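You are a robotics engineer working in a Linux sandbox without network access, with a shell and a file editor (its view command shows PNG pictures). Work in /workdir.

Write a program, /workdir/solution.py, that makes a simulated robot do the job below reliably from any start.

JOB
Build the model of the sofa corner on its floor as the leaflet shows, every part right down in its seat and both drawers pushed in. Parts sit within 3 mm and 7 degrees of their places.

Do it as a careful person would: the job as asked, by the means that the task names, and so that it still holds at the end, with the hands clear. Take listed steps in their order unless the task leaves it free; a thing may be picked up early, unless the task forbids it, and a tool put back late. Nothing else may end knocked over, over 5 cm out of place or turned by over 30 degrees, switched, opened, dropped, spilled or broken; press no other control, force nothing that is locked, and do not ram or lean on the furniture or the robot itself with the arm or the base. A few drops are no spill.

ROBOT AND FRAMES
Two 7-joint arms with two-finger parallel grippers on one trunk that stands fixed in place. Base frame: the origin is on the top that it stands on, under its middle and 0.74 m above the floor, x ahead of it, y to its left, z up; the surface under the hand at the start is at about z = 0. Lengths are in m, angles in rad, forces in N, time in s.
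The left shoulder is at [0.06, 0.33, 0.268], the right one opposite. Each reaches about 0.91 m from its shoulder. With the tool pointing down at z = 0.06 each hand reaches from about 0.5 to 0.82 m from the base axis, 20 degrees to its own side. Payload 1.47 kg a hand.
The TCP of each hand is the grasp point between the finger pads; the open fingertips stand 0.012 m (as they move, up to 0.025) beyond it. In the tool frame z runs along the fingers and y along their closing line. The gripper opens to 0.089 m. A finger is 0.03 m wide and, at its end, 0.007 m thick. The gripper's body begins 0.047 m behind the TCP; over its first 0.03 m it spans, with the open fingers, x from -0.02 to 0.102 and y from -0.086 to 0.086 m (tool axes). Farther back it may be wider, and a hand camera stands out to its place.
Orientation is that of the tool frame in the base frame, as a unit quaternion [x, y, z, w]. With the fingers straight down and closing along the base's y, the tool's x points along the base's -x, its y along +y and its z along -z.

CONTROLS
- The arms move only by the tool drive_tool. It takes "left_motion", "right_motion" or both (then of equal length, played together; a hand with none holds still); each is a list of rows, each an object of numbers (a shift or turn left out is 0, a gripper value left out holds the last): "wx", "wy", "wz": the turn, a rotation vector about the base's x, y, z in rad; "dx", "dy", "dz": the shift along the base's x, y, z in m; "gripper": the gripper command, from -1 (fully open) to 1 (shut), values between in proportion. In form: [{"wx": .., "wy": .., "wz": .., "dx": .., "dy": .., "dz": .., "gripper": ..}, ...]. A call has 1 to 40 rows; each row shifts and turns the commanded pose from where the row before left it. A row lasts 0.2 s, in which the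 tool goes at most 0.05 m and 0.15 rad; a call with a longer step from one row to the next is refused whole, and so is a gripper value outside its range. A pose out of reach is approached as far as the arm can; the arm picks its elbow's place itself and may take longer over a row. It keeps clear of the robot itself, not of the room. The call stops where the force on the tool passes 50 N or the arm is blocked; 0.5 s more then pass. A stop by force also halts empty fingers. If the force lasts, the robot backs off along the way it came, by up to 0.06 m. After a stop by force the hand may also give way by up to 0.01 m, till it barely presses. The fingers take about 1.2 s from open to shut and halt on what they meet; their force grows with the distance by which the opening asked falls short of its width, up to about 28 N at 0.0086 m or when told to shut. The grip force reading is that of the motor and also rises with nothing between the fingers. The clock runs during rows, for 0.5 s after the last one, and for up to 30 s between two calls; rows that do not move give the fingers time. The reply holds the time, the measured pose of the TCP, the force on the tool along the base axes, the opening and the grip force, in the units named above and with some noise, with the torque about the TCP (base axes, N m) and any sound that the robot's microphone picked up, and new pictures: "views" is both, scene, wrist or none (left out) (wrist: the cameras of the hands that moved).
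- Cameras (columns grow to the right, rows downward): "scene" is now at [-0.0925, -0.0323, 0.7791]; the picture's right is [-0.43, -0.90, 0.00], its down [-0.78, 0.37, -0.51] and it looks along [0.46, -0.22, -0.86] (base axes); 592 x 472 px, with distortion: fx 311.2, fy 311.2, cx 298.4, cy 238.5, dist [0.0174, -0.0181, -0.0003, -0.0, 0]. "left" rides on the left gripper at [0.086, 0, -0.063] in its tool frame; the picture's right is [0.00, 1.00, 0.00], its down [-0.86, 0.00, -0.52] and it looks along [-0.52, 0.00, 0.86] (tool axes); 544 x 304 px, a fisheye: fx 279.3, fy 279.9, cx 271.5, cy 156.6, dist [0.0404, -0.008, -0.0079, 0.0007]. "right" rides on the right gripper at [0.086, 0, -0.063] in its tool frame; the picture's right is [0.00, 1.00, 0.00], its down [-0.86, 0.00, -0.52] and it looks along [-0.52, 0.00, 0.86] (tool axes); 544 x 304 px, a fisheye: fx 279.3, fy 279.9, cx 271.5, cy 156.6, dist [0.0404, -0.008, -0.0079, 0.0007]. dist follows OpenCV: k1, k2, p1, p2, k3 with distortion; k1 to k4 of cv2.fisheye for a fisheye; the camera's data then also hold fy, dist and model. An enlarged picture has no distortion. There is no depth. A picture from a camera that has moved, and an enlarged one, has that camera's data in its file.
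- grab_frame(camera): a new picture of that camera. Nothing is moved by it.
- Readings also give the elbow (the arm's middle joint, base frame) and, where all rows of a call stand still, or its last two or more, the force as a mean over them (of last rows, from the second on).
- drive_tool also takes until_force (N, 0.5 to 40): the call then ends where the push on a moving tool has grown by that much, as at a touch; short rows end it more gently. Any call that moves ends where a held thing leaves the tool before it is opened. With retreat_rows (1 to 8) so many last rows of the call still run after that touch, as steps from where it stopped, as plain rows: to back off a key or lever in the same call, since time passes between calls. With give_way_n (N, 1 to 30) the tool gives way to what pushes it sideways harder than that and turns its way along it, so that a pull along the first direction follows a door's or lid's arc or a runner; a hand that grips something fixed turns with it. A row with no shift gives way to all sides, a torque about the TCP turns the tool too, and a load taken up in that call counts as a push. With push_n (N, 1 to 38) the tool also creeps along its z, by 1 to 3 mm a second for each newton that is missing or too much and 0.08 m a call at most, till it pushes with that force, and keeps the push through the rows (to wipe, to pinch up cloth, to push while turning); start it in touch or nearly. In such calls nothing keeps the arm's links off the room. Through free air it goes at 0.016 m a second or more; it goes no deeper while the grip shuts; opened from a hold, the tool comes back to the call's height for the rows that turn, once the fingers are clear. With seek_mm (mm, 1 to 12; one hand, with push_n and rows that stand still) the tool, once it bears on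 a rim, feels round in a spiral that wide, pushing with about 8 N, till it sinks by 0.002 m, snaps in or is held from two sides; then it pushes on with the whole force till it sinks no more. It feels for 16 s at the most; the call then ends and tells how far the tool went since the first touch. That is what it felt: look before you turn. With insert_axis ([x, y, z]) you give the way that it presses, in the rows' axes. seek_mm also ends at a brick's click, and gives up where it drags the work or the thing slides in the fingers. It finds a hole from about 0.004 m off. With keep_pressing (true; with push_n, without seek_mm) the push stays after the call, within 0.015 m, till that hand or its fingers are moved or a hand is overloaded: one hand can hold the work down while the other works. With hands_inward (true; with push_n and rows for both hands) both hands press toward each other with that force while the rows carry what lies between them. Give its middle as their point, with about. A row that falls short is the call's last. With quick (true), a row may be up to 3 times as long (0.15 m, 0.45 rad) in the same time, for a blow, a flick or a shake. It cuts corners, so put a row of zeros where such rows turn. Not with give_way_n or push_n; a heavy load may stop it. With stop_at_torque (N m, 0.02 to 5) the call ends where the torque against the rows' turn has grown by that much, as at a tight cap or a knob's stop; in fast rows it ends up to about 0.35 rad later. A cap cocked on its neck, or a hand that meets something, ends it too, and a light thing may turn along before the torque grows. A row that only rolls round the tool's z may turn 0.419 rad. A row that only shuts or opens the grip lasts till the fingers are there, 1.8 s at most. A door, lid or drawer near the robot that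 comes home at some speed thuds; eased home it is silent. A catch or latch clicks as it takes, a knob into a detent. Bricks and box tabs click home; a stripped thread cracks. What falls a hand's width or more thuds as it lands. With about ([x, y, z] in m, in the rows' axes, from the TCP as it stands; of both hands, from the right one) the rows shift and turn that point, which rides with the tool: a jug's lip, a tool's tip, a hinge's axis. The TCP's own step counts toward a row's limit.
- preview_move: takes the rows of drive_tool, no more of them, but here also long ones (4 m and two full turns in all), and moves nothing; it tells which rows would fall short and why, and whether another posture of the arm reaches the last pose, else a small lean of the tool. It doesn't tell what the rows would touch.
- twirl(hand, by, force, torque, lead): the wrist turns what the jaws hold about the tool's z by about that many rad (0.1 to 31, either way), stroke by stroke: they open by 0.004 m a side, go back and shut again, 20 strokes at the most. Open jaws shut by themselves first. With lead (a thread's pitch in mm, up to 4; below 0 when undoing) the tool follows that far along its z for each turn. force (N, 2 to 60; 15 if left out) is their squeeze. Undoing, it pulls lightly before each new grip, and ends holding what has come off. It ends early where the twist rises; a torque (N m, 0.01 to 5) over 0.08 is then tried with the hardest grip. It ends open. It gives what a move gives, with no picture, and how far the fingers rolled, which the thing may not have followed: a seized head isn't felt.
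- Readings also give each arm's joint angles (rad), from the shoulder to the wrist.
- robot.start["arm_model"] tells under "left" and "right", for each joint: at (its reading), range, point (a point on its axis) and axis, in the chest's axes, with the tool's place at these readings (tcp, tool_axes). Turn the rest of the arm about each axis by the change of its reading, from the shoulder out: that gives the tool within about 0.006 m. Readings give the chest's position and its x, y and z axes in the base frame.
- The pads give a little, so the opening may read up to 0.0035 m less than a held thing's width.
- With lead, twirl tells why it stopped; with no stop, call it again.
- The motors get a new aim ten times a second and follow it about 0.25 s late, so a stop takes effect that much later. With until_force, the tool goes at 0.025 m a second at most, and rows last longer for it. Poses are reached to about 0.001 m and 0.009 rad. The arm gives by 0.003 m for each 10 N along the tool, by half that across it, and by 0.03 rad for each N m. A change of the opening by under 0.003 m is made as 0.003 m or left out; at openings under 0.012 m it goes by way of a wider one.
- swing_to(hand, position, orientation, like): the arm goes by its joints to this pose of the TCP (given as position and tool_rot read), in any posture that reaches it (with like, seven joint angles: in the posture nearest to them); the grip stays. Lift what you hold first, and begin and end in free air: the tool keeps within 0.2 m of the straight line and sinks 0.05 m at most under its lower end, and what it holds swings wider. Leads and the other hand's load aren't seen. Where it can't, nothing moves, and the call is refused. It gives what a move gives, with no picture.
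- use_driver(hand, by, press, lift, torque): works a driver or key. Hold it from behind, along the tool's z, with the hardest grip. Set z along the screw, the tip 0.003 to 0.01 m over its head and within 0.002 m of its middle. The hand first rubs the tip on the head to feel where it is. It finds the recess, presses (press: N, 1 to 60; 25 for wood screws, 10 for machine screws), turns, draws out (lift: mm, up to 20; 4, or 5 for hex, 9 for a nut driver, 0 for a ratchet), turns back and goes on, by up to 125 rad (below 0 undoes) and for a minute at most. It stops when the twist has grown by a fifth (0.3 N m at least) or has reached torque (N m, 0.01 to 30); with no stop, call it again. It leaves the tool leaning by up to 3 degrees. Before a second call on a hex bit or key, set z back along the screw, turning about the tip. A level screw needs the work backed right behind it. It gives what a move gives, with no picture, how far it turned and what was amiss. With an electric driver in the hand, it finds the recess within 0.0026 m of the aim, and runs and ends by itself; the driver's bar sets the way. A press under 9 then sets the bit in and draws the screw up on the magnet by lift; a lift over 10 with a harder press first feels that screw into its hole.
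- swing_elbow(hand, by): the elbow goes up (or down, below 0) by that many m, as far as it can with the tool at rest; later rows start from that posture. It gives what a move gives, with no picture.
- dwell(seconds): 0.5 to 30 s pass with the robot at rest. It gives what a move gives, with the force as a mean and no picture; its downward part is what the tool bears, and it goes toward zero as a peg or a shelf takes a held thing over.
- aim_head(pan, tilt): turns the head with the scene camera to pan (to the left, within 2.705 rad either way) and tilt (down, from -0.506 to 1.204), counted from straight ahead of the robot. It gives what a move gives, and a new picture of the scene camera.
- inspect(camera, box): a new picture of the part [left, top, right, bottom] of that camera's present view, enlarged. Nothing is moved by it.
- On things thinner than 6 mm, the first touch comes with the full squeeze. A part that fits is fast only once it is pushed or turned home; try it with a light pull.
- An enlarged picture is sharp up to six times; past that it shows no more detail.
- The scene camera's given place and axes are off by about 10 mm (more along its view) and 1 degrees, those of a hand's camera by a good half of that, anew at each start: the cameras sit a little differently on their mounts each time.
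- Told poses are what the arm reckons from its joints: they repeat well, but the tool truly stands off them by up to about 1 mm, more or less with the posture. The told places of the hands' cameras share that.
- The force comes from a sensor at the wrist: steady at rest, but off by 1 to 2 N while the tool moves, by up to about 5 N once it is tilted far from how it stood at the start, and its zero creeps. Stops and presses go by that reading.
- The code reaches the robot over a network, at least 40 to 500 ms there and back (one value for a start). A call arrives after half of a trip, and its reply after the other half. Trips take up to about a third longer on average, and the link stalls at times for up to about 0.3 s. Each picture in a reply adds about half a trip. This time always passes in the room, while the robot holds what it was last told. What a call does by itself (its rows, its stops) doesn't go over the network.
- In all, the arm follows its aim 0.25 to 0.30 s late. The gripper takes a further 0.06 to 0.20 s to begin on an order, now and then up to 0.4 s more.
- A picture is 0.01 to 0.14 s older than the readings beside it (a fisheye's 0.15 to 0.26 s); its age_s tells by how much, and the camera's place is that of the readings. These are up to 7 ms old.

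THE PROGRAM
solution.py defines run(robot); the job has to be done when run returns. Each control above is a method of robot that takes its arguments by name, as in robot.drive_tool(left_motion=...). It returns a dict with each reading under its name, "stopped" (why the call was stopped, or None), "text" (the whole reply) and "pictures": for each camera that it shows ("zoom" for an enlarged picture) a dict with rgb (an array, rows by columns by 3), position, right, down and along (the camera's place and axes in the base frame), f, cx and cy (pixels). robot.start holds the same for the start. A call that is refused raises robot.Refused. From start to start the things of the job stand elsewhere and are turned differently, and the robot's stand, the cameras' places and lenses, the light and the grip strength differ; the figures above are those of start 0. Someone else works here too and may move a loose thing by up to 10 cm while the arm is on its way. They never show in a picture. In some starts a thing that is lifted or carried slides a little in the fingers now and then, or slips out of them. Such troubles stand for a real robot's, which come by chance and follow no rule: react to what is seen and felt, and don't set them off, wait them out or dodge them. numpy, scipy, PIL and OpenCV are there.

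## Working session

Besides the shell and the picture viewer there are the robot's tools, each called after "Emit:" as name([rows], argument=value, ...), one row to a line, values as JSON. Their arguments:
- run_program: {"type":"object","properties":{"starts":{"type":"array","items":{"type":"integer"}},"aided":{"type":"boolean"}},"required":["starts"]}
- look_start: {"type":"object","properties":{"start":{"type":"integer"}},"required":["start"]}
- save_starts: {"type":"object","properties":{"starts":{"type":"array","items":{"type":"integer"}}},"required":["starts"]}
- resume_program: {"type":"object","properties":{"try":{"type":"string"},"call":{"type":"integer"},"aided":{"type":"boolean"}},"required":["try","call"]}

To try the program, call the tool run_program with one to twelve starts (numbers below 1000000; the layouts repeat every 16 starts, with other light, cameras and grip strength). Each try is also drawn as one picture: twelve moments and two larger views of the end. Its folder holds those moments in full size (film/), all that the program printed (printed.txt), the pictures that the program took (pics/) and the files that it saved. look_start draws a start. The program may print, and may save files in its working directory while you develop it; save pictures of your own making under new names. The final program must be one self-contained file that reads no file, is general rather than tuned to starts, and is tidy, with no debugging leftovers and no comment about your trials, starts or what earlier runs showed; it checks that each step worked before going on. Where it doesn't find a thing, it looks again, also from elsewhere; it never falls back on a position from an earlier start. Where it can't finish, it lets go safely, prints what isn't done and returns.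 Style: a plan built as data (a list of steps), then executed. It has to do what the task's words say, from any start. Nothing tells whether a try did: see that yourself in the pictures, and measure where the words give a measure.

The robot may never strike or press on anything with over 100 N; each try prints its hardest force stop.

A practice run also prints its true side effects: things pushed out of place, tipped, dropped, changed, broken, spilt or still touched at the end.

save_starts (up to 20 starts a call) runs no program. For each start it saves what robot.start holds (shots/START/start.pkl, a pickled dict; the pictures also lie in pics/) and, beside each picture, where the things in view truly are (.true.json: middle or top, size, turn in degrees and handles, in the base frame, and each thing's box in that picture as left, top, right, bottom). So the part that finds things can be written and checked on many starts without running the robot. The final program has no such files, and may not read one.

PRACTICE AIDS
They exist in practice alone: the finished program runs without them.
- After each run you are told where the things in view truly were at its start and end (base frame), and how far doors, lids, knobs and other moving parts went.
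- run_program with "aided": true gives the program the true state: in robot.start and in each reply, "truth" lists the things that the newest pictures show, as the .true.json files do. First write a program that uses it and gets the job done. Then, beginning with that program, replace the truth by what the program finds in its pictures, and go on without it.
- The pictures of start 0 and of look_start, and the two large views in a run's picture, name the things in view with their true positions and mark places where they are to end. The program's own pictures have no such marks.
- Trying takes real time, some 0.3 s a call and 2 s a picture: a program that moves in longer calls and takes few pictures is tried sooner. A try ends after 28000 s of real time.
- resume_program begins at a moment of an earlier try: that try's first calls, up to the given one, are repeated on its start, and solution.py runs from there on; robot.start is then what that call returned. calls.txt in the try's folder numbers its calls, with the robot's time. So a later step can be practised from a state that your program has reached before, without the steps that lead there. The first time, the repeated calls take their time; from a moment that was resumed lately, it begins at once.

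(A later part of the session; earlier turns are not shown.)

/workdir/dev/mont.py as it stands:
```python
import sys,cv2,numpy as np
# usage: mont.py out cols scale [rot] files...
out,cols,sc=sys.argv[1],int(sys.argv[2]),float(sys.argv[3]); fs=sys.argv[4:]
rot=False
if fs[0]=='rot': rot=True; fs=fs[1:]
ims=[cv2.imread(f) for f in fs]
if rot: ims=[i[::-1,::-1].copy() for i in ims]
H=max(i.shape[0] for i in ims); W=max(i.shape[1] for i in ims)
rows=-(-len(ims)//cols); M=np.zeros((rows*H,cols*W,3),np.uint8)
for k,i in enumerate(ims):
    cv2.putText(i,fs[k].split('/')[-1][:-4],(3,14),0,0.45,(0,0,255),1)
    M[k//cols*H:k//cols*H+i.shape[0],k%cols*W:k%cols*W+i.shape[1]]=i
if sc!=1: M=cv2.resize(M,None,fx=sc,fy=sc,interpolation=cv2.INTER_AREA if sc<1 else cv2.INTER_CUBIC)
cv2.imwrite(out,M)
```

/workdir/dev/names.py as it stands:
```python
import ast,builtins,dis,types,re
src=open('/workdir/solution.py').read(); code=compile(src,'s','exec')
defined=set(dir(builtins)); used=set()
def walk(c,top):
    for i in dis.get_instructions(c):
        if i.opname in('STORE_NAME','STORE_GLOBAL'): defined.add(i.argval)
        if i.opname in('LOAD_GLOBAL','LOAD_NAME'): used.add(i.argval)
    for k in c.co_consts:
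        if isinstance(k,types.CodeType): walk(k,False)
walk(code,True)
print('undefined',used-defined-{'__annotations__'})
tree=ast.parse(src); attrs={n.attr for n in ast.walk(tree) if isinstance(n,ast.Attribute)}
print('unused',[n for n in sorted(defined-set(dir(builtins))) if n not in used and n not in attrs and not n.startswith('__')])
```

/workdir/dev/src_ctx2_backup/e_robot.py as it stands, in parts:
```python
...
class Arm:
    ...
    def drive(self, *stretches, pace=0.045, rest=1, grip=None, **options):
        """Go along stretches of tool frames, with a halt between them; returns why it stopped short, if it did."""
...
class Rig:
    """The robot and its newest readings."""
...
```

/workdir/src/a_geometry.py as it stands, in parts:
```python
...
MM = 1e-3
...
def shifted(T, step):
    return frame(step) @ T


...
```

```bash
cd /workdir; cat src/j_work.py
```

```text
# ---------------------------------------------------------------------------
# Picking up, carrying and seating
# ---------------------------------------------------------------------------

LIGHT, TOUCH, FIRM = 2.5, 5.0, 12.0     # N: the sofa and the lamp rock under more than a touch
CREEP = 1.2 * MM        # a row's length where a touch is expected
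LOW_HOVER = 7 * MM      # how far before the mouth of the seat the last picture is taken
SEATED = 1.5 * MM       # how far short of the end of its way a part may stop
ENTERED = 2.5 * MM      # from this depth on a round part stands in its seat
SAG = 20 * MM           # how far a part may have slid in the fingers unseen
PECKS = np.array([(0, 0), (0, 0), (1.3, 0), (-1.3, 0), (0, 1.1), (0, -1.1)]) * MM
NOSED, BORNE = 5.5 * MM, 16 * MM        # how deep a drawer is past the rim of its opening, and where it rests in it unheld
HIGH, LOW = 0.6 * MM, -0.7 * MM         # how far off the middle of the opening a drawer enters, and leaves
ROCKED = 3.2 * MM       # how far the sideboard's top goes back at most under a drawer that enters


def fit_held(view, kind, hold, slack, cover, start=(0,) * 6, steps=None):
    """Fit a held part's shifts along the pads, across them and down, and its turns about these; returns the hold and the fit."""
    down = unit(-view.tool[2, :3] * (1, 0, 1))
    axes = frame(turn=np.c_[np.cross((0, 1, 0), down), (0, 1, 0), down]) @ frame((0, 0, 0.015))

    def pose(x):
        return axes @ twist(x) @ inv(axes) @ inv(hold)

    search = None if steps is None else (steps, steps.max(0) @ np.repeat((1, 2 * kind.shape.radius), 3) + 2 * MM, 0.6 * MM)
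    found = fit([view], kind.shape, lambda v, x: inv(v.T) @ v.tool @ pose(x), start, np.array(slack) * MM, cover, search, (0.7, 0.4, 0.3))
    return inv(pose(found.x)), found


def refit_held(view, kind, hold, cover):
    """The hold as a picture shows it: as it was, slid down, or also tipped in the fingers; and the fit.

    One picture tells these only roughly, so a change has to be many times its standard error.
    """
    best = fit_held(view, kind, hold, (0.3, 0.4, 0.3, 4, 6, 8), cover)
    notes = [best[1].match]
    for tips, (give, tip), freedom, times in (((0,), (0.4, 6), 2, 4), ((-0.14, 0, 0.14), (0.6, 70), 4, 6)):
        if best[1].match > 0.88:
            break
        steps = grid((0, 1), (0, 1), (4 * MM, 1 * MM), (0, 1), (tip * MM, 0.02), (0, 1))
        moved = max((fit_held(view, kind, hold, (give, 0.4, 5, 5, tip, 8), cover, (0, 0, sag * MM, 0, turn, 0), steps)
                     for sag in (1, 9, 17) for turn in tips), key=lambda pair: pair[1].evidence)
        if moved[1].match > best[1].match + 0.12 and abs(moved[1].x[freedom]) > times * moved[1].spread[freedom]:
            best = moved
        notes += [moved[1].x[[2, 4]] * 1e3, moved[1].match]
    say("held", kind.name, best[1].x * 1e3, *notes)
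    return best


def holding(carry):
    return abs(carry.arm.gap - carry.width + 1.5 * MM) < 3.5 * MM


def check_hold(carry):
    """Note where the carried part is now; raises Lost if it has left the fingers."""
    carry.thing.pose = carry.arm.tool @ inv(carry.hold)
    if not holding(carry) or "left the tool" in (carry.arm.rig.reading["stopped"] or ""):
        say("slip", carry.arm.gap * 1e3, carry.arm.rig.reading["stopped"], carry.thing.middle * 1e3)
        raise Lost(carry.thing, "slipped out of the fingers")


class Blocked(Trouble):
    """A carry can't be done in the way planned."""

    def __init__(self, carry, what, blame):
        super().__init__(f"the {carry.arm.name} hand can't {what} the {carry.thing.kind.name} that way", blame)


class Worker:
    """Does the handling of one part at a time."""

    def __init__(self, room, mover):
        self.room, self.mover = room, mover
        self.carry = None       # the carry under way, from shutting the fingers to opening them

    def free_hand(self):
        """Put back what a hand still holds after a mishap."""
        carry, self.carry = self.carry, None
        if carry and holding(carry):
            check_hold(carry)
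            self.put_back(carry)

    def look_at(self, arm, thing):
        """Set the pose of a loose thing right from a picture close by; False if the picture doesn't bear it out."""
        view = arm.picture(thing.middle, thing.kind.shape.radius + 0.035)
        found, result = refit(thing, [view], self.room.cover([thing]), 8 * MM, 10 * DEG)
        say("look", thing.kind.name, (found.middle - thing.middle) * 1e3, yaw_of(found.pose @ inv(thing.pose)) / DEG, result.match, result.seen)
        show("look", view, [found])
        if result.match < SURE - 0.1 * min(self.room.times_lost(found), 2):
            return False
        thing.pose = found.pose
        return True

    def approach(self, carry):
        try:
            arrived = self.mover.visit(carry.arm, raised(carry.grasp, carry.look), carry.opening)
        except Trouble as trouble:
            print(f"On the way to the {carry.thing.kind.name}: {trouble}.")
            arrived = False
        if not arrived:
            raise Blocked(carry, "reach", carry.stances[:1])

    def pick(self, carry):
        """Take hold of the part from above it; its hold in the carry is then the measured one."""
        arm, thing, planned = carry.arm, carry.thing, carry.grasp
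        if not self.look_at(arm, thing):
            raise Lost(thing, "is not where it was seen", carry.stances[:1])
        gaps = carry.width, carry.opening
        for other in self.room.things:
            if other.kind.grips and other is not thing and not other.seated and hand_room(carry.grasp[None], gaps, other.blocks)[0] < 6 * MM:
                self.look_at(arm, other)
        change = step_between(planned, carry.grasp)
        if norm(change[:3]) > 0.012 or norm(change[3:]) > 0.25 or hand_room(carry.grasp[None], gaps, self.room.blocks([thing]))[0] < 1 * MM:
            raise Trouble(f"the {thing.kind.name} needs another grasp")
        if not arm.can_follow([raised(carry.grasp, carry.look - 0.012), carry.grasp]):
            raise Blocked(carry, "reach", carry.stances[:1])
        arm.drive(raised(carry.grasp, carry.look - 0.012), rest=0)
        if arm.drive(carry.grasp, pace=0.005, until_force=TOUCH) and norm(step_between(carry.grasp, arm.tool)[:3]) > 1.5 * MM:
            say("stopped", step_between(carry.grasp, arm.tool) * 1e3, arm.force, arm.read("ft_torque"))
            arm.drive(raised(carry.grasp, carry.look))
            raise Lost(thing, "could not be reached without a touch", carry.stances[:1])
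        thing.pose, carry.spin = thing.pose @ carry.spin, np.eye(4)
        self.grip(carry)

    def shove(self, carry):
        """Bear on the part's top or on the ground behind it with the shut fingers, and move them along."""
        arm, start, end = carry.arm, carry.grasp, carry.landing @ carry.hold
        if not arm.can_follow([start, end]):
            raise Blocked(carry, "reach", carry.stances[:1])
        arm.drive(raised(start, 0.01), pace=0.02, rest=0, until_force=TOUCH)
        if arm.drive(raised(start, -0.01), pace=2 * MM, rest=0, until_force=3.0):
            arm.drive(shifted(arm.aim, end[:3, 3] - start[:3, 3]), pace=3 * MM, push_n=5)
            carry.thing.pose = carry.landing
        arm.drive(raised(arm.aim, carry.look), pace=0.015)

    def grip(self, carry):
        """Shut the fingers, which square and centre the part, and measure where along the pads it sits."""
        arm, thing = carry.arm, carry.thing
        arm.set_gap(0.0)
        view = arm.picture(thing.middle, thing.kind.shape.radius + 0.008)
        off = step_between(np.eye(4), inv(thing.pose @ carry.hold) @ view.tool)
        expected = carry.hold @ twist(off * (1, 0, 1, 0, 1, 0) - (0, np.median(arm.centres), 0, 0, 0, 0))
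        steps = grid((2.5 * MM, 0.5 * MM), (0.5 * MM, 0.5 * MM), *[(0, 1)] * 4)
        hold, result = fit_held(view, thing.kind, expected, (1.5, 0.4, 0.3, 3, 4, 6), self.room.cover([thing]), steps=steps)
        say("grip", arm.gap * 1e3, carry.width * 1e3, result.x * 1e3, np.median(arm.centres) * 1e3, result.match, result.seen)
        show("grip", view, [Thing(thing.kind, view.tool @ inv(hold))])
        if not holding(carry) or (result.seen >= 0.15 and result.match < 0.45):
            self.let_go(arm, min(max(carry.opening, arm.gap + 8 * MM), OPEN), carry.look * UP)
            raise Lost(thing, "could not be gripped", carry.stances[:1])
        if result.match > 0.85 and result.spread[1] < 0.2 * MM:
            arm.centres.append(np.median(arm.centres) + result.x[1])
        carry.hold = hold if result.seen >= 0.15 else expected
        thing.pose = carry.origin = view.tool @ inv(carry.hold)
        self.carry = carry

    def let_go(self, arm, gap, away):
        arm.set_gap(gap)
        self.carry = None
        arm.drive(shifted(arm.aim, away), pace=0.015)

    def transport(self, carry, pose):
        """Carry the part to a pose; False if there is no way."""
        try:
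            arrived = self.mover.go(carry.arm, pose @ carry.hold, carry.width, (carry.thing, inv(carry.hold)))
        except Trouble as trouble:
            print(f"On the way with the {carry.thing.kind.name}: {trouble}.")
            arrived = False
        check_hold(carry)
        return arrived

    def bring(self, carry):
        """Carry the part to just before its landing."""
        stances = carry.stances
        if not carry.lined_up and not self.transport(carry, shifted(carry.landing, carry.standoff)):
            raise Blocked(carry, "carry", stances)

    def put_back(self, carry):
        """Stand the part where it was taken from or, if there is no way there, on what is under it."""
        if norm(carry.thing.pose[:3, 3] - carry.origin[:3, 3]) < 3 * MM or self.transport(carry, raised(carry.origin, SAG + 5 * MM)):
            self.set_down(carry, carry.origin, carry.opening)
        else:
            self.set_down(carry, raised(carry.thing.pose, -carry.thing.corners[:, 2].min()), carry.opening)
            raise Lost(carry.thing, "had to be left on the way")

    def set_down(self, carry, pose, release):
        """Lower the carried part from above a pose till it touches, and let go."""
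        arm, thing = carry.arm, carry.thing
        view = arm.picture(thing.middle, thing.kind.shape.radius + 0.03)
        carry.hold, result = refit_held(view, thing.kind, carry.hold, ())
        goal, leeway = pose @ carry.hold, 4 * MM if result.match > FAIR else SAG
        if arm.aim[2, 3] < goal[2, 3] + leeway or not arm.drive(raised(goal, leeway), pace=0.005, until_force=TOUCH):
            arm.drive(raised(goal, -leeway), pace=CREEP, rest=0, until_force=LIGHT)
        check_hold(carry)
        say("set down", step_between(goal, arm.tool) * 1e3)
        thing.pose = pose
        self.let_go(arm, release, 0.04 * UP)
        if result.match < SURE or abs(result.x[4]) > 0.04:
            raise Lost(thing, "may have toppled")

    def sight(self, view, thing, carrier):
        """The carrier's pose as this view shows it, where the camera's own errors are those for the part."""
        floor = self.room.floor
        seen, result = fit_freely(view, LANDMARKS, floor.pose, np.array([1.5, 1.5, 0.7, 2, 2, 4]) * MM, (1.2, 0.7, 0.4, 0.3), self.room.cover([floor]))
        error = seen @ inv(floor.pose)
        say("floor", result.x * 1e3, result.spread[:3] * 1e3, result.match, result.seen)
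        if carrier is not floor:
            cover = [(shape, error @ pose) for shape, pose in self.room.cover([carrier, thing])] + [(thing.kind.shape, thing.pose)]
            slack = np.array([1.5, 1.5, 0.4, 2, 2, 1e-3 if carrier.kind.turns == ROUND else 10]) * MM
            seen, result = fit_freely(view, carrier.kind.shape, error @ carrier.pose, slack, (1.2, 0.7, 0.4, 0.3), cover)
            say("carrier", result.x * 1e3, result.spread[:3] * 1e3, result.match, result.seen)
            if result.seen > 0.1 and result.match < 0.55:
                raise Disturbed(f"the {carrier.kind.name} doesn't look as it did")
        return seen

    def sight_held(self, carry):
        """A picture of the carried part and its seat, by which the hold is set right."""
        arm, thing = carry.arm, carry.thing
        check_hold(carry)
        view = arm.picture(carry.landing[:3, 3], 0.11)
        carry.hold, result = refit_held(view, thing.kind, carry.hold, self.room.cover([thing]))
        thing.pose = view.tool @ inv(carry.hold)
        show("seat", view, [thing])
        if result.seen > 0.1 and result.match < FAIR:
            raise Trouble(f"the {thing.kind.name} has shifted in the fingers", carry.stances[1:])
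        return view

    def sight_seat(self, carry, carrier):
        """The tool frame at which the held part is in its seat, from a picture of both."""
        return self.sight(self.sight_held(carry), carry.thing, carrier) @ inv(carrier.pose) @ carry.landing @ carry.hold

    def peck(self, carry, carrier, depth):
        """Lower the carried part into its seat, trying a little to each side if need be; False if it doesn't go in.

        A round part sinks home by itself once it has entered. It tips in the fingers when dragged, so only flat ones feel for the seat.
        """
        arm, goal = carry.arm, self.sight_seat(carry, carrier)
        if carry.standoff[2] > depth + LOW_HOVER + 6 * MM:
            arm.drive(raised(goal, carry.standoff[2] - 3 * MM), rest=0)
            arm.drive(raised(goal, depth + LOW_HOVER), pace=0.005, rest=2, until_force=TOUCH)
            goal = self.sight_seat(carry, carrier)
        is_round, firm, sideways = carry.thing.kind.turns == ROUND, carrier.kind is FLOOR, unit(np.cross(UP, goal[:3, 1]))
        force = TOUCH if not firm else FIRM if is_round else (TOUCH + FIRM) / 2
        for count, aside in enumerate(PECKS):
            aim = shifted(goal, aside @ [sideways, np.cross(sideways, UP)])
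            arm.drive(raised(aim, depth + 6 * MM), raised(aim, depth + 2.5 * MM))
            check_hold(carry)
            stopped = arm.drive(raised(aim, (-1.5 if firm else -3) * MM), pace=CREEP, rest=0, until_force=force)
            check_hold(carry)
            short = arm.tool[2, 3] - goal[2, 3]
            say("insert", bool(stopped), "short", short * 1e3, "off", step_between(goal, arm.tool) * 1e3, arm.force)
            if count and firm and not is_round and short > SEATED:
                arm.play([{}] * 2, push_n=10, seek_mm=3, insert_axis=[0, 0, -1])
                check_hold(carry)
                short = arm.tool[2, 3] - goal[2, 3]
                say("seek", step_between(goal, arm.tool) * 1e3, arm.rig.reading["stopped"])
            if short < (depth - ENTERED if is_round else SEATED):
                return True
            arm.drive(raised(arm.aim, max(depth - short, 0) + LOW_HOVER), pace=0.004, rest=2)
            goal = self.sight_seat(carry, carrier)
        return False

    def lower_in(self, carry, carrier, depth):
        """Stand the carried part in its seat, and let go."""
        try:
            if not self.peck(carry, carrier, depth):
                carry.thing.doubt = True
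                raise Disturbed(f"the {carry.thing.kind.name} doesn't go into its seat", carry.stances[1:])
        except Trouble:
            carry.arm.drive(raised(carry.landing, carry.standoff[2] + 5 * MM) @ carry.hold, pace=0.01)
            raise
        self.let_go(carry.arm, carry.release, 0.012 * UP)

    def sight_top(self, view, sideboard):
        """The sideboard's pose as the outline of its top shows it from close above, or None."""
        steps = grid((2.5 * MM, 0.5 * MM), (7 * MM, 0.5 * MM), *[(0, 1)] * 3, (0.01, 0.01))
        cover = [(thing.kind.shape, thing.pose) for thing in self.room.of(VASE)]
        result = fit([view], SIDEBOARD_TOP, lambda v, x: inv(v.T) @ sideboard.pose @ twist(x), np.zeros(6),
                     np.array([1.5, 4, 0.1, 0.5, 0.5, 10]) * MM, cover, (steps, 9 * MM, 0.4 * MM), (0.7, 0.4, 0.4))
        say("top", result.x * 1e3, result.match, result.seen)
        show("top", view, [Thing(SIDEBOARD, sideboard.pose @ twist(result.x))])
        return sideboard.pose @ twist(result.x) if result.match > 0.5 else None

    def feel_height(self, carry, sideboard):
        """Set the height of a drawer in the hand right by a touch on the free half of the sideboard's top."""
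        arm, start = carry.arm, carry.arm.aim
        on_top = raised(sideboard.pose @ frame((-24 * MM, -5.5 * MM, 0)), SIDEBOARD.shape.high[2]) @ carry.hold
        over = raised(on_top, 10 * MM)
        corner = raised(start, over[2, 3] - start[2, 3])
        arm.drive(corner, over, rest=0)
        touched = arm.drive(raised(on_top, -4 * MM), pace=CREEP, rest=0, until_force=LIGHT)
        check_hold(carry)
        rise = carry.thing.corners[:, 2].min() - sideboard.top
        say("touch", bool(touched), rise * 1e3)
        arm.drive(over, corner, raised(start, rise), rest=2)
        if not touched:
            raise Disturbed("the sideboard's top is not to be felt")
        carry.hold = raised(carry.hold, rise)

    def nose_in(self, carry, sideboard, entry):
        """Bring the end of a held drawer into its opening; returns the tool frame at which the drawer is home.

        The sideboard is light enough to go along with a drawer that rubs in it. It then tips clear
        of one that enters a little high, and of one that leaves a little low.
        """
        arm, way = carry.arm, unit(entry)
        for aside in np.outer((0, 0, 0.7 * MM, -0.7 * MM), np.cross(way, UP)):
            self.sight_held(carry)
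            self.feel_height(carry, sideboard)
            before = self.sight_top(self.sight_held(carry), sideboard)
            if before is None:
                break
            mouth = shifted(before @ inv(sideboard.pose) @ carry.landing @ carry.hold, aside - entry)
            arm.drive(shifted(mouth, HIGH * UP - 8 * MM * way), shifted(mouth, HIGH * UP - 3 * MM * way))
            stopped = arm.drive(shifted(mouth, HIGH * UP + NOSED * way), pace=CREEP, rest=2, until_force=LIGHT)
            check_hold(carry)
            after = self.sight_top(arm.picture(carry.landing[:3, 3], 0.11), sideboard)
            say("nose", bool(stopped), step_between(mouth, arm.tool) * 1e3, arm.force, after is not None and step_between(before, after)[:3] @ way * 1e3)
            if not stopped and after is not None and step_between(before, after)[:3] @ way < ROCKED:
                return shifted(mouth, entry)
            back = (arm.tool[:3, 3] - mouth[:3, 3]) @ way - 1.2 * MM
            arm.drive([shifted(mouth, LOW * UP + back * way), shifted(mouth, LOW * UP - 0.012 * way)], pace=2 * MM, rest=2)
        raise Disturbed("the drawer doesn't go into the sideboard", carry.stances[1:])

    def slide_in(self, carry, sideboard, entry):
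        """Slide a drawer in till it rests in the sideboard, let go, and push it home by its knob with the shut fingers."""
        arm, way = carry.arm, unit(entry)
        ahead = (carry.landing[:3, 3] - carry.thing.pose[:3, 3]) @ way
        home = self.nose_in(carry, sideboard, entry) if ahead > norm(entry) else shifted(arm.aim, ahead * way)
        if ahead > norm(entry) - BORNE:
            stopped = arm.drive([shifted(home, share * BORNE * way - entry - 0.2 * MM * UP) for share in (0.6, 1)], pace=CREEP, until_force=LIGHT)
            say("borne", bool(stopped), step_between(home, arm.tool) * 1e3, arm.force)
        backs = np.arange(0, 40, 0.5) * MM
        clear = hand_room(np.array([frame((0, -back, 0)) @ carry.hold for back in backs]), [0.0], DRAWER.blocks) > 0
        behind = backs[clear.argmax()]
        self.let_go(arm, carry.release, -(behind + 4 * MM) * way)
        arm.set_gap(0.0)
        stopped = arm.drive(shifted(home, (2.5 * MM - behind) * way), pace=2 * MM, until_force=LIGHT)
        say("pushed", bool(stopped), behind * 1e3, step_between(home, arm.tool) * 1e3, arm.force)
        arm.drive(shifted(arm.aim, -0.012 * way), rest=0)

    def seat(self, carry, carrier, entry):
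        """Put the carried part home and let go; its pose is then the one that a last picture shows."""
        arm, thing = carry.arm, carry.thing
        if is_level(entry):
            self.slide_in(carry, carrier, entry)
        else:
            self.lower_in(carry, carrier, norm(entry))
        thing.pose = carry.landing
        arm.drive(raised(arm.aim, 0.04), rest=2)
        view = arm.picture(thing.middle, max(thing.kind.shape.radius + 0.03, 0.09))
        error = self.sight(view, thing, self.room.floor) @ inv(self.room.floor.pose)
        cover = [(shape, error @ pose) for shape, pose in self.room.cover([thing])]
        slack = np.array([2, 2, 1, 20, 20, 1e-3 if thing.kind.turns == ROUND else 20]) * MM
        pose, result = fit_freely(view, thing.kind.seated_shape, error @ carry.landing, slack, (1.5, 1, 0.6, 0.4), cover)
        say("after", result.x * 1e3, result.match, result.seen)
        show("after", view, [Thing(thing.kind, pose)])
        if result.match < SURE or result.seen < 0.1 or norm(result.x[:3]) > 2 * MM:
            raise Lost(thing, "is not clearly seen in its seat")
        thing.pose = inv(error) @ pose
```

```bash
cd /workdir; ls runs/042_start40 | grep -E "^s0.*jpg" | tr '\n' ' '; echo; cat runs/042_start40/calls.txt | cut -c1-200 | sed -n 95,175p
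```

```text
s001_look_sideboard.jpg s002_grip_sideboard.jpg s003_seat_sideboard.jpg s004_after_sideboard.jpg s005_look_vase.jpg s006_grip_vase.jpg s007_seat_vase.jpg s008_after_vase.jpg s009_look_drawer.jpg s010_grip_drawer.jpg s011_seat_drawer.jpg s012_seat_drawer.jpg s013_top_sideboard.jpg s014_top_sideboard.jpg s015_seat_drawer.jpg s016_seat_drawer.jpg s017_top_sideboard.jpg s018_top_sideboard.jpg s019_seat_drawer.jpg s020_seat_drawer.jpg s021_top_sideboard.jpg s022_top_sideboard.jpg s023_seat_drawer.jpg s024_seat_drawer.jpg s025_top_sideboard.jpg s026_top_sideboard.jpg s027_after_drawer.jpg s028_againdrawer_leg.jpg s029_againdrawer_leg.jpg s030_againdrawer_leg.jpg s031_review_sideboard.jpg s032_review_sideboard.jpg s033_review_sideboard.jpg s034_review_sideboard.jpg s035_review_sideboard.jpg s036_review_sideboard.jpg s037_look_drawer.jpg s038_grip_drawer.jpg s039_look_drawer.jpg s040_grip_drawer.jpg s041_seat_drawer.jpg s042_againdrawer_drawer.jpg s043_againdrawer_drawer.jpg s044_againdrawer_drawer.jpg s045_review_sideboard.jpg s046_review_sideboard.jpg s047_review_sideboard.jpg s048_review_sideboard.jpg s049_review_sideboard.jpg s050_review_sideboard.jpg s051_againsideboard_vase.jpg s052_againsideboard_vase.jpg s053_againsideboard_vase.jpg s054_look_sideboard.jpg s055_look_drawer.jpg s056_grip_sideboard.jpg s057_look_sideboard.jpg s058_grip_sideboard.jpg s059_seat_sideboard.jpg s060_seat_sideboard.jpg s061_after_sideboard.jpg s062_againsideboard_vase.jpg s063_againsideboard_vase.jpg s064_againsideboard_vase.jpg 
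95 158.0 s swing_to
96 158.3 s preview_move
97 161.0 s drive_tool
98 161.3 s inspect
99 163.6 s swing_to
100 163.9 s preview_move
101 165.7 s drive_tool
102 166.0 s inspect
103 168.2 s swing_to
104 168.6 s preview_move
105 170.4 s drive_tool
106 170.7 s inspect
107 172.8 s swing_to
108 173.2 s preview_move
109 175.0 s drive_tool
110 175.3 s inspect
111 177.3 s swing_to
112 177.7 s preview_move
113 179.5 s drive_tool
114 179.8 s inspect
115 181.9 s swing_to
116 182.3 s preview_move
117 183.7 s drive_tool
118 184.0 s inspect
119 186.1 s swing_to
120 186.4 s preview_move
121 187.9 s drive_tool
122 188.1 s inspect
123 190.3 s swing_to
124 190.6 s preview_move
125 192.4 s drive_tool
126 192.7 s inspect
127 227.7 s swing_to
128 228.1 s preview_move
129 231.6 s drive_tool
130 231.8 s inspect
131 232.3 s inspect
132 232.8 s preview_move
133 233.8 s drive_tool
134 236.4 s drive_tool
135 238.6 s drive_tool
136 238.8 s inspect
137 239.4 s preview_move
138 244.2 s drive_tool
139 244.5 s inspect
140 246.3 s drive_tool
141 249.5 s drive_tool
142 251.3 s drive_tool
143 252.6 s drive_tool
144 254.0 s drive_tool
145 254.3 s inspect
146 258.1 s preview_move
147 259.9 s drive_tool
148 263.2 s swing_to
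149 263.5 s preview_move
150 266.9 s drive_tool
151 267.2 s inspect
152 267.7 s inspect
153 268.2 s preview_move
154 269.2 s drive_tool
155 272.2 s drive_tool
156 273.9 s drive_tool
157 274.1 s inspect
158 274.7 s preview_move
159 280.3 s drive_tool
160 280.6 s inspect
161 282.4 s drive_tool
162 285.3 s drive_tool
163 286.7 s drive_tool
164 287.9 s drive_tool
165 289.3 s drive_tool
166 289.6 s inspect
167 292.0 s preview_move
168 293.6 s drive_tool
169 296.0 s swing_to
170 296.4 s preview_move
171 299.4 s drive_tool
172 299.7 s inspect
173 300.1 s inspect
174 300.6 s preview_move
175 302.4 s drive_tool
```

```bash
cd /workdir; rm -f pics/m.png; R=runs/042_start40; python dev/mont.py pics/m.png 3 0.6 $R/s010_grip_drawer.jpg $R/s012_seat_drawer.jpg $R/s013_top_sideboard.jpg $R/s014_top_sideboard.jpg $R/s018_top_sideboard.jpg $R/s025_top_sideboard.jpg $R/s026_top_sideboard.jpg $R/s027_after_drawer.jpg $R/s031_review_sideboard.jpg; sed -n '/^seat R drawer/,$p' $R/log.txt | cut -c1-200 | head -90
```

```text
seat R drawer from [ 402. -748.   10.] w12 t-0/-0 m9/9 h[0, -30, 3] so47 to [ 356.72 -347.99   66.6 ] [0. 0. 1.]
faint lampshade [ 215. -617.   14.] [0.25]
look drawer [-0.19  0.32  0.  ] -0.16 0.81 1.00
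grip 11.90 12.00 [ 0.22  0.16 -0.05  0.83  1.38 -9.47] 0.03 0.85 0.93
held drawer [ 0.08  0.07  1.31 -1.02 -0.9   3.44] 0.68 [ 1.31 -0.9 ] 0.82 [  0.01 -47.92] 0.94
touch True 1.71
held drawer [ 0.09 -0.04 -1.8  -0.67 -0.76  1.35] 0.53 [-1.8  -0.76] 0.83 [ -2.88 -40.33] 0.94
top [-0.11 -0.47  0.   -0.    0.   -0.12] 0.99 0.43
top [-0.06  0.38 -0.08  0.03 -0.01  0.05] 0.97 0.67
nose True [ 2.78 -0.34  0.21  1.2   9.46  4.38] [-0.3 -0.8  0.4] 0.85
held drawer [ 0.01 -0.02 -0.02 -0.41 -0.76  1.8 ] 0.83 [-0.04 -0.9 ] 0.83 [ -1.1  -40.18] 0.94
touch True 1.38
held drawer [ 0.01 -0.02 -1.49 -0.27 -0.9   0.7 ] 0.61 [-1.49 -0.9 ] 0.85 [ -2.68 -45.19] 0.94
top [-0.    0.61 -0.   -0.    0.    1.77] 0.99 0.42
top [ 0.18 -0.12 -0.07  0.03 -0.01 -0.24] 0.89 0.67
nose True [ 1.99 -0.22  0.53  0.49  7.12 -0.01] [-0.1 -0.5  0.9] -0.73
held drawer [ 0.   -0.03 -0.01 -0.21 -0.93  0.61] 0.85 [-0.01 -0.96] 0.85 [ -1.03 -38.73] 0.93
touch True 1.38
held drawer [ 0.   -0.01 -1.39 -0.27 -1.02  0.87] 0.77 [-1.39 -1.02] 0.90
top [-0.14  0.53  0.   -0.    0.    1.34] 0.99 0.43
top [-0.08  1.33 -0.08  0.01  0.01  0.03] 0.97 0.68
nose True [ 2.3   0.07  0.65  4.01 -0.92 -1.05] [-0.6  0.   0.4] 0.80
held drawer [-0.08 -0.   -0.01 -0.21 -1.19  0.41] 0.87 [ 0.02 -1.29] 0.89 [ -1.07 -41.06] 0.92
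touch True 1.44
held drawer [ 0.07 -0.03 -1.53 -0.46 -1.14  1.16] 0.62 [-1.53 -1.14] 0.91
top [ 0.15  0.62 -0.   -0.    0.    2.45] 0.99 0.42
top [ 0.1   0.01 -0.05  0.01 -0.01 -1.25] 0.88 0.69
nose False [ 5.65  0.33  0.25 -6.68 -0.6   2.24] [ 0.2 -1.   0.4] -0.61
borne True [-25.05  -0.41   0.25   1.33  -0.59   0.27] [ 0.3 -0.4  0.2]
pushed True 10.50 [-35.25  -0.21   0.15   1.33  -0.59   0.27] [-0.5 -0.4  0.5]
floor [-0.34 -0.03 -0.51  0.71  0.1  -0.36] [0.23 0.21 0.3 ] 0.89 0.31
after [-0.34 -0.49  0.04  0.4  -0.49 -0.53] 0.10 0.50
TROUBLE the drawer is not clearly seen in its seat
== left drawer t 382.40 491
at seat drawer [-0.13 -0.05 -0.42 -0.2  -1.9   0.42] 0.16 1.00
caught [-23.95   0.46  -3.73 -12.76 -78.82  -5.37] 0.56
== left drawer t 611.40 636
review sideboard 0.75/0.14 0.93/0.22 0.86/0.63 0.76/0.79 0.90/0.49 0.90/0.57 [ 0.65  0.75 -0.38]
review vase 0.00/0.00 0.00/0.00 0.96/0.39 0.99/0.79 0.95/0.89 0.97/0.75 [-0.04  0.68 -0.02]
== left drawer t 708.40 660
set down R drawer from [ 325. -642.   10.] w43 t-0/-0 m9/9 h[0, 2, 6] so14 to [430.   0.   0.] [0. 0. 1.]
look drawer [-0.56 -0.01  0.  ] -0.06 0.94 1.00
grip 42.90 42.80 [ 0.05  0.19 -0.2   0.94 -2.06 -3.74] 0.03 0.92 0.76
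held drawer [ 0.02 -0.    0.07  0.07 -0.82 -0.49] 0.97
set down [ 0.47  0.27  0.19 -0.99 -3.38  2.23]
== left drawer t 745.20 678
seat R drawer from [430.   0.  10.] w12 t-0/-0 m9/9 h[0, -30, 3] so47 to [ 356.72 -347.99   66.6 ] [0. 0. 1.]
look drawer [0.59 0.47 0.  ] 0.08 0.86 1.00
grip 11.90 12.00 [-0.18  0.01  0.13 -1.07  0.59  0.87] 0.10 0.87 0.93
held drawer [ 0.06 -0.3   0.21 -0.09 -1.23 -8.46] 0.94
touch False -4.60
TROUBLE the sideboard's top is not to be felt
== left drawer t 773.30 689
held drawer [ -1.12   0.25   2.1   -1.96 241.2   11.54] 0.21 [ 2.72 -0.33] 0.24 [  2.1 241.2] 0.95
set down [-0.11 -0.12  0.45  1.95  0.92 -3.4 ]
TROUBLE the drawer may have toppled
== left drawer t 785.50 693
rivals drawer [([0.0, 0.0, 1.0], np.float64(0.566)), ([0.0, 0.0, 1.0], np.float64(-0.06))]
found drawer [430.58   1.1    9.85] [0. 0. 1.] -90.41 ([0.53, 0.64, 0.55], 0.91)
rivals drawer [([-1.0, 0.0, 0.0], np.float64(0.299)), ([1.0, 0.0, 0.0], np.float64(-0.11))]
== left drawer t 993.20 813
review sideboard 0.20/0.16 0.19/0.23 0.18/0.63 0.42/0.79 0.32/0.49 0.28/0.57 [ 0.54 -0.12  0.2 ]
review vase 0.00/0.00 0.00/0.00 0.34/0.36 0.32/0.79 0.41/0.89 0.15/0.78 [-0.53  1.02  0.63]
== sideboard t 1089.80 837
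faint vase [ 366. -398.  109.] [-0.   -0.01  0.  ]
at seat sideboard [ -0.04  -0.55   0.19   6.54 -13.78  -0.9 ] 0.29 0.85
caught [  1.2    1.02   0.2   80.55 230.34  13.11] 0.33
rivals sideboard [([0.0, 1.0, 0.0], np.float64(0.957)), ([0.0, -1.0, 0.0], np.float64(0.297)), ([-0.0, 1.0, -0.0], np.float64(1.039)), ([0.0, -1.0, -0.0], np.float64(1.723))]
rivals sideboard [([0.0, 1.0, 0.0], np.float64(1.039)), ([0.0, -1.0, 0.0], np.float64(1.722)), ([-0.0, 1.0, -0.0], np.float64(0.947)), ([0.0, -1.0, -0.0], np.float64(0.323))]
rivals sideboard [([0.0, 1.0, 0.0], np.float64(0.064)), ([0.0, -1.0, 0.0], np.float64(-0.517)), ([-0.0, 1.0, -0.0], np.float64(0.173)), ([0.0, -1.0, -0.0], np.float64(-0.404))]
found sideboard [ 399.63 -372.38   50.  ] [ 0. -1.  0.] -90.37 ([0.5, 0.56, 0.37], 0.94)
rivals drawer [([1.0, 0.0, 0.0], np.float64(0.518)), ([-1.0, -0.0, 0.0], np.float64(0.016))]
rivals drawer [([-1.0, 0.0, 0.0], np.float64(0.516)), ([1.0, 0.0, 0.0], np.float64(-0.014))]
rivals drawer [([1.0, 0.0, 0.0], np.float64(0.352)), ([-1.0, -0.0, 0.0], np.float64(-0.003))]
rivals drawer [([-1.0, 0.0, 0.0], np.float64(0.362)), ([1.0, 0.0, 0.0], np.float64(0.001))]
found drawer [ 337.13 -367.48   51.4 ] [1. 0. 0.] -31.09 ([0.24, 0.64, 0.58], 0.92)
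found vase [ 509.49 -428.98    8.86] [-0.07  0.98  0.16] 74.04 ([0.78, 0.8], 0.96)
== sideboard t 1128.50 863
set down R sideboard from [ 400. -372.   50.] w77 t60/-30 m6/6 h[-37, -2, 39] so14 to [  61.3 -570.    50. ] [-1.  0.  0.]
look sideboard [-0.1  -0.41  0.  ] 0.07 0.94 1.00
look drawer [ 0.01 -0.24  0.  ] 0.07 0.82 0.79
grip 78.00 77.40 [ 0.27  0.25  0.36  0.85 -2.17 -2.94] 0.11 0.96 0.98
held sideboard [-0.1   0.05  0.07  0.53  1.56  1.71] 0.97
set down [ 0.56 -0.19  0.16 -2.2   2.   -1.1 ]
== sideboard t 1189.80 897
seat R sideboard from [ 100. -570.   50.] w40 t-45/45 m9/9 h[-32, 0, 62] so62 to [ 365.68 -372.     20.  ] [0. 0. 1.]
look sideboard [ 0.05 -1.18  0.  ] -0.29 0.99 1.00
grip 40.00 40.00 [-0.38  0.11  0.27 -1.98  0.49 -0.5 ] 0.14 0.97 0.85
held sideboard [-0.02 -0.11  0.03 -0.33 -1.21  2.51] 0.95
floor [-0.04  0.09 -0.1   0.08  0.13 -0.45] [0.2  0.25 0.5 ] 0.97 0.08
```

View /workdir/pics/m.png

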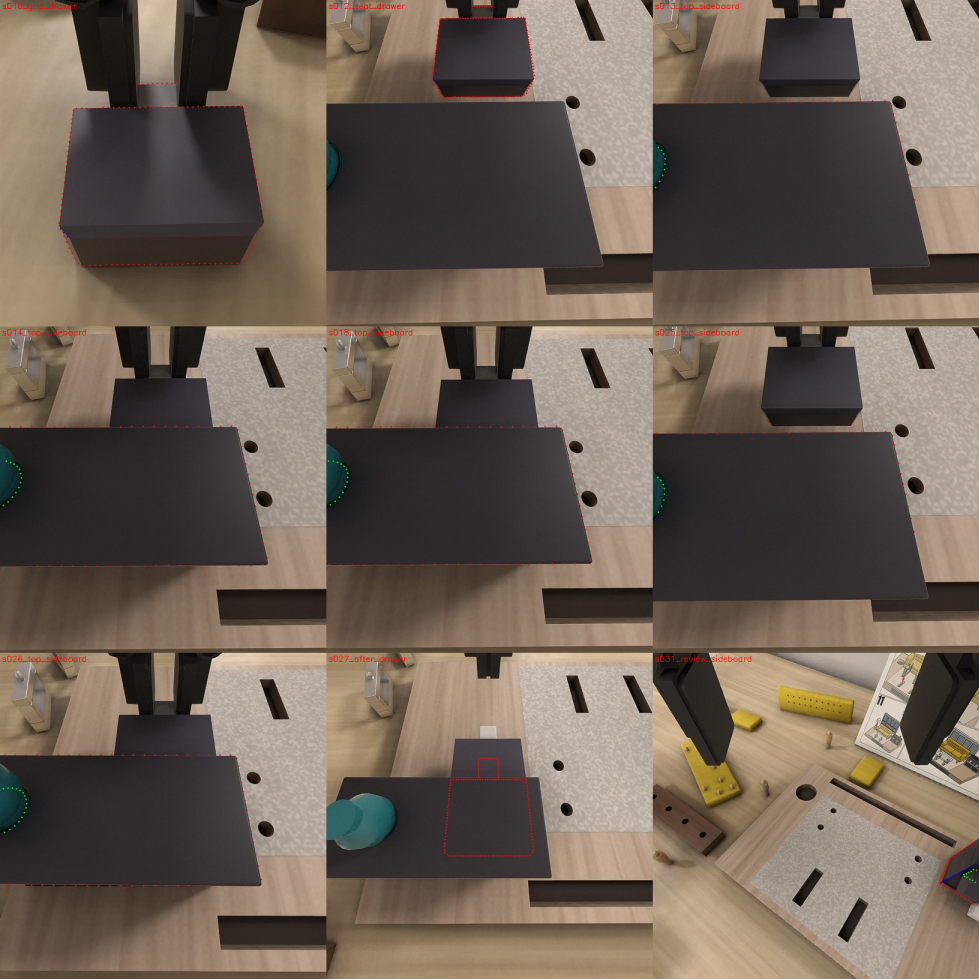

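```bash
cd /workdir; cat src/e_robot.py
```

```text
# ---------------------------------------------------------------------------
# The robot: arms, cameras and head
# ---------------------------------------------------------------------------

ROW_KEYS = ("dx", "dy", "dz", "wx", "wy", "wz")
CAMERA_PLACE = (0.086, 0.0, -0.063)
PARK_BEARING = 2.0
TRUNK = [capsule((0, 0, -0.05), (0, 0, 0.08), 0.052), block((-120, 66), (-26, 26), (40, 130), 5),
         capsule((0, 0, 0.1), (-0.135, 0, 0.6), 0.04)]


class Trouble(Exception):
    """Something went otherwise than planned. blame lists the stances, as (arm, tool frame), at which it did."""

    def __init__(self, what, blame=()):
        super().__init__(what)
        self.blame = list(blame)


class Refusal(Trouble):
    """The robot would not carry out a call."""


class Disturbed(Trouble):
    """What is built may have been moved."""


class Lost(Trouble):
    """A part is not where it was thought to be."""

    def __init__(self, thing, how, blame=()):
        super().__init__(f"the {thing.kind.name} {how}", blame)
        self.thing = thing


def step_between(a, b):
    return np.r_[b[:3, 3] - a[:3, 3], turn_of(b @ inv(a))]


def stepped(T, step):
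    return frame(T[:3, 3] + step[:3], Rotation.from_rotvec(step[3:]).as_matrix() @ T[:3, :3])


def as_rows(frames):
    return [dict(zip(ROW_KEYS, map(float, step_between(a, b)))) for a, b in zip(frames, frames[1:])]


def paced(frames, pace):
    """Frames along the same way, spaced so that no row is longer than pace."""
    steps = np.array([step_between(a, b) for a, b in zip(frames, frames[1:])])
    rows = np.maximum(norm(steps[:, :3], axis=1) / pace, norm(steps[:, 3:], axis=1) / 0.13)
    marks = np.r_[0, np.cumsum(rows + 1e-9)]
    places = np.interp(np.linspace(0, marks[-1], int(np.ceil(marks[-1])) + 1), marks, np.arange(len(marks)))
    index = np.minimum(places.astype(int), len(steps) - 1)
    return [stepped(frames[i], (place - i) * steps[i]) for i, place in zip(index, places)]


def box_around(view, pixel, width, height):
    """A box of pixels about this one that lies within the picture."""
    half = np.minimum(np.array([width, height]) / 2, view.size / 2)
    middle = np.clip(pixel, half, view.size - half)
    return [int(round(v)) for v in (*(middle - half), *(middle + half))]


class Arm:
    """One arm with its hand and camera. aim is the tool frame that it was last told."""

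    def __init__(self, rig, name):
        start = rig.robot.start
        self.rig, self.name = rig, name
        self.chain = Chain(start["arm_model"][name], frame(start["chest position"], np.array(start["chest axes"]).T))
        self.parking = self.chain.poised(np.sign(self.chain.foot[1]) * PARK_BEARING)
        self.parked = False
        self.aim = self.tool
        self.lens = View(start["pictures"][name])
        self.mount = frame(CAMERA_PLACE, (inv(self.tool) @ self.lens.told)[:3, :3])
        self.fix, self.table_tint = np.eye(4), None
        self.offsets = []
        self.centres = [0.0]    # where on the closing line the camera has seen the middles of gripped parts

    def read(self, key):
        return self.rig.reading[f"{self.name}_{key}"]

    @property
    def tool(self):
        return frame(self.read("position"), Rotation.from_quat(self.read("tool_rot")).as_matrix())

    @property
    def q(self):
        return np.array(self.read("joint angles"))

    @property
    def gap(self):
        return self.read("finger_gap")

    @property
    def force(self):
        return np.array(self.read("ft_force"))

    def play(self, rows, **options):
        """Run rows; returns why they were stopped, if they were."""
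        self.parked = False
        stopped = self.rig.call("drive_tool", **{f"{self.name}_motion": rows}, **options)["stopped"]
        for row in rows:
            self.aim = stepped(self.aim, np.array([row.get(key, 0.0) for key in ROW_KEYS]))
        lag = step_between(self.aim, self.tool)
        astray = stopped or "push_n" in options or norm(lag[:3]) > 3 * MM or norm(lag[3:]) > 0.03
        self.aim = stepped(self.aim, lag * (1.0 if astray else 0.2))
        return stopped

    def drive(self, *stretches, pace=0.045, rest=1, grip=None, **options):
        """Go along stretches of tool frames, with a halt between them; returns why it stopped short, if it did."""
        rows, at = [], self.aim
        for stretch in stretches:
            frames = paced([at, *np.reshape(stretch, (-1, 4, 4))], pace)
            if np.abs(frames[-1] - at).max() > 1e-4:
                rows += [{}] * bool(rows) + as_rows(frames)
            at = frames[-1]
        rows += [{}] * max(rest, not rows)
        if grip is not None:
            rows[0] = {**rows[0], "gripper": float(np.clip(1 - 2 * grip / OPEN, -1, 1))}
        for first in range(0, len(rows), 40):
            stopped = self.play(rows[first:first + 40], **options)
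            if stopped:
                return stopped
        return None

    def set_gap(self, gap):
        self.play([{"gripper": float(np.clip(1 - 2 * gap / OPEN, -1, 1))}])

    def can_follow(self, frames):
        """Whether the robot itself finds this way open."""
        reply = self.rig.call("preview_move", **{f"{self.name}_motion": as_rows([self.aim, *frames])})
        if "fall short" in reply["text"]: say("preview", reply["text"][:400].replace("\n", "|"))
        return "fall short" not in reply["text"]

    def swing(self, posture, splits=2):
        """Go to a posture by the joints, in shorter swings where the robot finds no way for a long one."""
        T = self.chain.forward(posture)[0][0]
        self.parked = False
        try:
            stopped = self.rig.call("swing_to", hand=self.name, position=T[:3, 3].tolist(), like=posture.tolist(),
                                    orientation=Rotation.from_matrix(T[:3, :3]).as_quat().tolist())["stopped"]
        except Refusal:
            if not splits:
                raise
            self.swing(self.chain.poised((self.q[0] + posture[0]) / 2 * self.chain.sense, (self.q[6] + posture[6]) / 2), splits - 1)
            return self.swing(posture, splits - 1)
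        self.aim = self.tool
        if stopped:
            raise Trouble(f"the {self.name} arm was stopped: {stopped}")

    def camera(self, tool):
        return tool @ self.mount @ self.fix

    def picture(self, middle, radius):
        """An enlarged picture from the hand that takes in a ball about this point."""
        local = apply(inv(self.camera(self.tool)), middle)
        width = np.clip(2 * self.lens.focal[0] * radius / norm(local), self.lens.size[0] / 6, self.lens.size[0] / 1.5)
        box = box_around(self.lens, self.lens.pixel(local), width, 40)
        picture = self.rig.call("inspect", camera=self.name, box=box)["pictures"]["zoom"]
        self.offsets.append(picture["position"] - apply(self.tool, CAMERA_PLACE))
        view = View({**picture, "position": picture["position"] - np.mean(self.offsets, 0)}, self.fix)
        view.tool = view.told @ inv(self.mount)
        view.cover = [(Shape([box_with_margin(r) for r in finger_ranges(self.gap)]), view.tool)]
        view.bounds[:, 1] = np.clip(view.centre[1] + view.focal[1] * np.array((-0.78, 0.68)), 0, view.size[1] - 1)
        return view

    def wide_picture(self):
        return self.picture(apply(self.camera(self.tool), (0, 0, 0.4)), 1.0)


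def box_with_margin(ranges):
    x, y, z = np.array(ranges, float)
    return box(x + (-1, 1), y + (-0.3, 0.3), z + (-1, 0))


class Rig:
    """The robot and its newest readings."""

    def __init__(self, robot):
        self.robot, self.reading = robot, robot.start
        self.arms = [Arm(self, "left"), Arm(self, "right")]
        self.head = View(robot.start["pictures"]["scene"])
        self.head_fix, self.table_tint = np.eye(4), None

    def call(self, control, **arguments):
        try:
            reply = getattr(self.robot, control)(**arguments)
        except self.robot.Refused as refusal:
            raise Refusal(f"{control} was refused: {refusal}") from refusal
        if "left_position" in reply:
            self.reading = reply
        return reply

    def other(self, arm):
        return self.arms[arm is self.arms[0]]

    def turn_head(self, pan, tilt):
        self.head = View(self.call("aim_head", pan=pan, tilt=tilt)["pictures"]["scene"], self.head_fix)
        return self.head

    def picture(self, middle, zoom):
        """An enlarged picture from the head."""
        box = box_around(self.head, self.head.project(middle), *self.head.size / zoom)
        return View(self.call("inspect", camera="scene", box=box)["pictures"]["zoom"], self.head_fix)
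```

```bash
cd /workdir; cat dev/build.py | head -40; cat > dev/x15.py <<'EOF'


def run(robot):
    rig = Rig(robot)
    out = []
    for arm in rig.arms:
        base = arm.aim
        for name, way in (("x", np.array([1., 0, 0])), ("z", np.array([0, 0, -1.]))):
            line = []
            for force in (1.0, 1.5, 2.0, 2.5, 3.0):
                n = 0
                for k in range(4):
                    arm.drive(base, rest=2)
                    stopped = arm.drive(shifted(base, 0.015 * way), pace=1.2 * MM, rest=0, until_force=force)
                    n += bool(stopped)
                line.append(n)
            out.append(f"{arm.name[0]}{name}{line}")
    print(*out)
EOF
python dev/build.py dev/x7.py dev/x15.py; python dev/names.py
```

```text
# usage: build.py [extra files or state pickles...]  -> solution.py = src/*.py + extras
import sys,glob,base64,zlib
txt=''.join(open(f).read() for f in sorted(glob.glob('/workdir/src/*.py')))
for f in sys.argv[1:]:
    if f.endswith('.pkl'):
        import pickle,re,json
        n=int(re.search(r'start(\d+)',f).group(1)); s=pickle.load(open(f,'rb'))
        s['arm_model']=s.get('arm_model') or pickle.load(open(f'/workdir/shots/{n%16}/start.pkl','rb'))['arm_model']
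        txt+='\n\nSTATE='+repr(base64.b64encode(zlib.compress(pickle.dumps(s))))+'\n'
        t=f.split('state_')[1][:-4]; print('call',[l.split()[0] for l in open(f.split('state_')[0]+'calls.txt') if l.split()[1]==t])
    elif '=' in f: txt+='\n'+f+'\n'
    else: txt+='\n\n'+open(f).read()
open('/workdir/solution.py','w').write(txt); print(len(txt.splitlines()),'lines')
2677 lines
undefined {'STATE'}
unused ['run']
```

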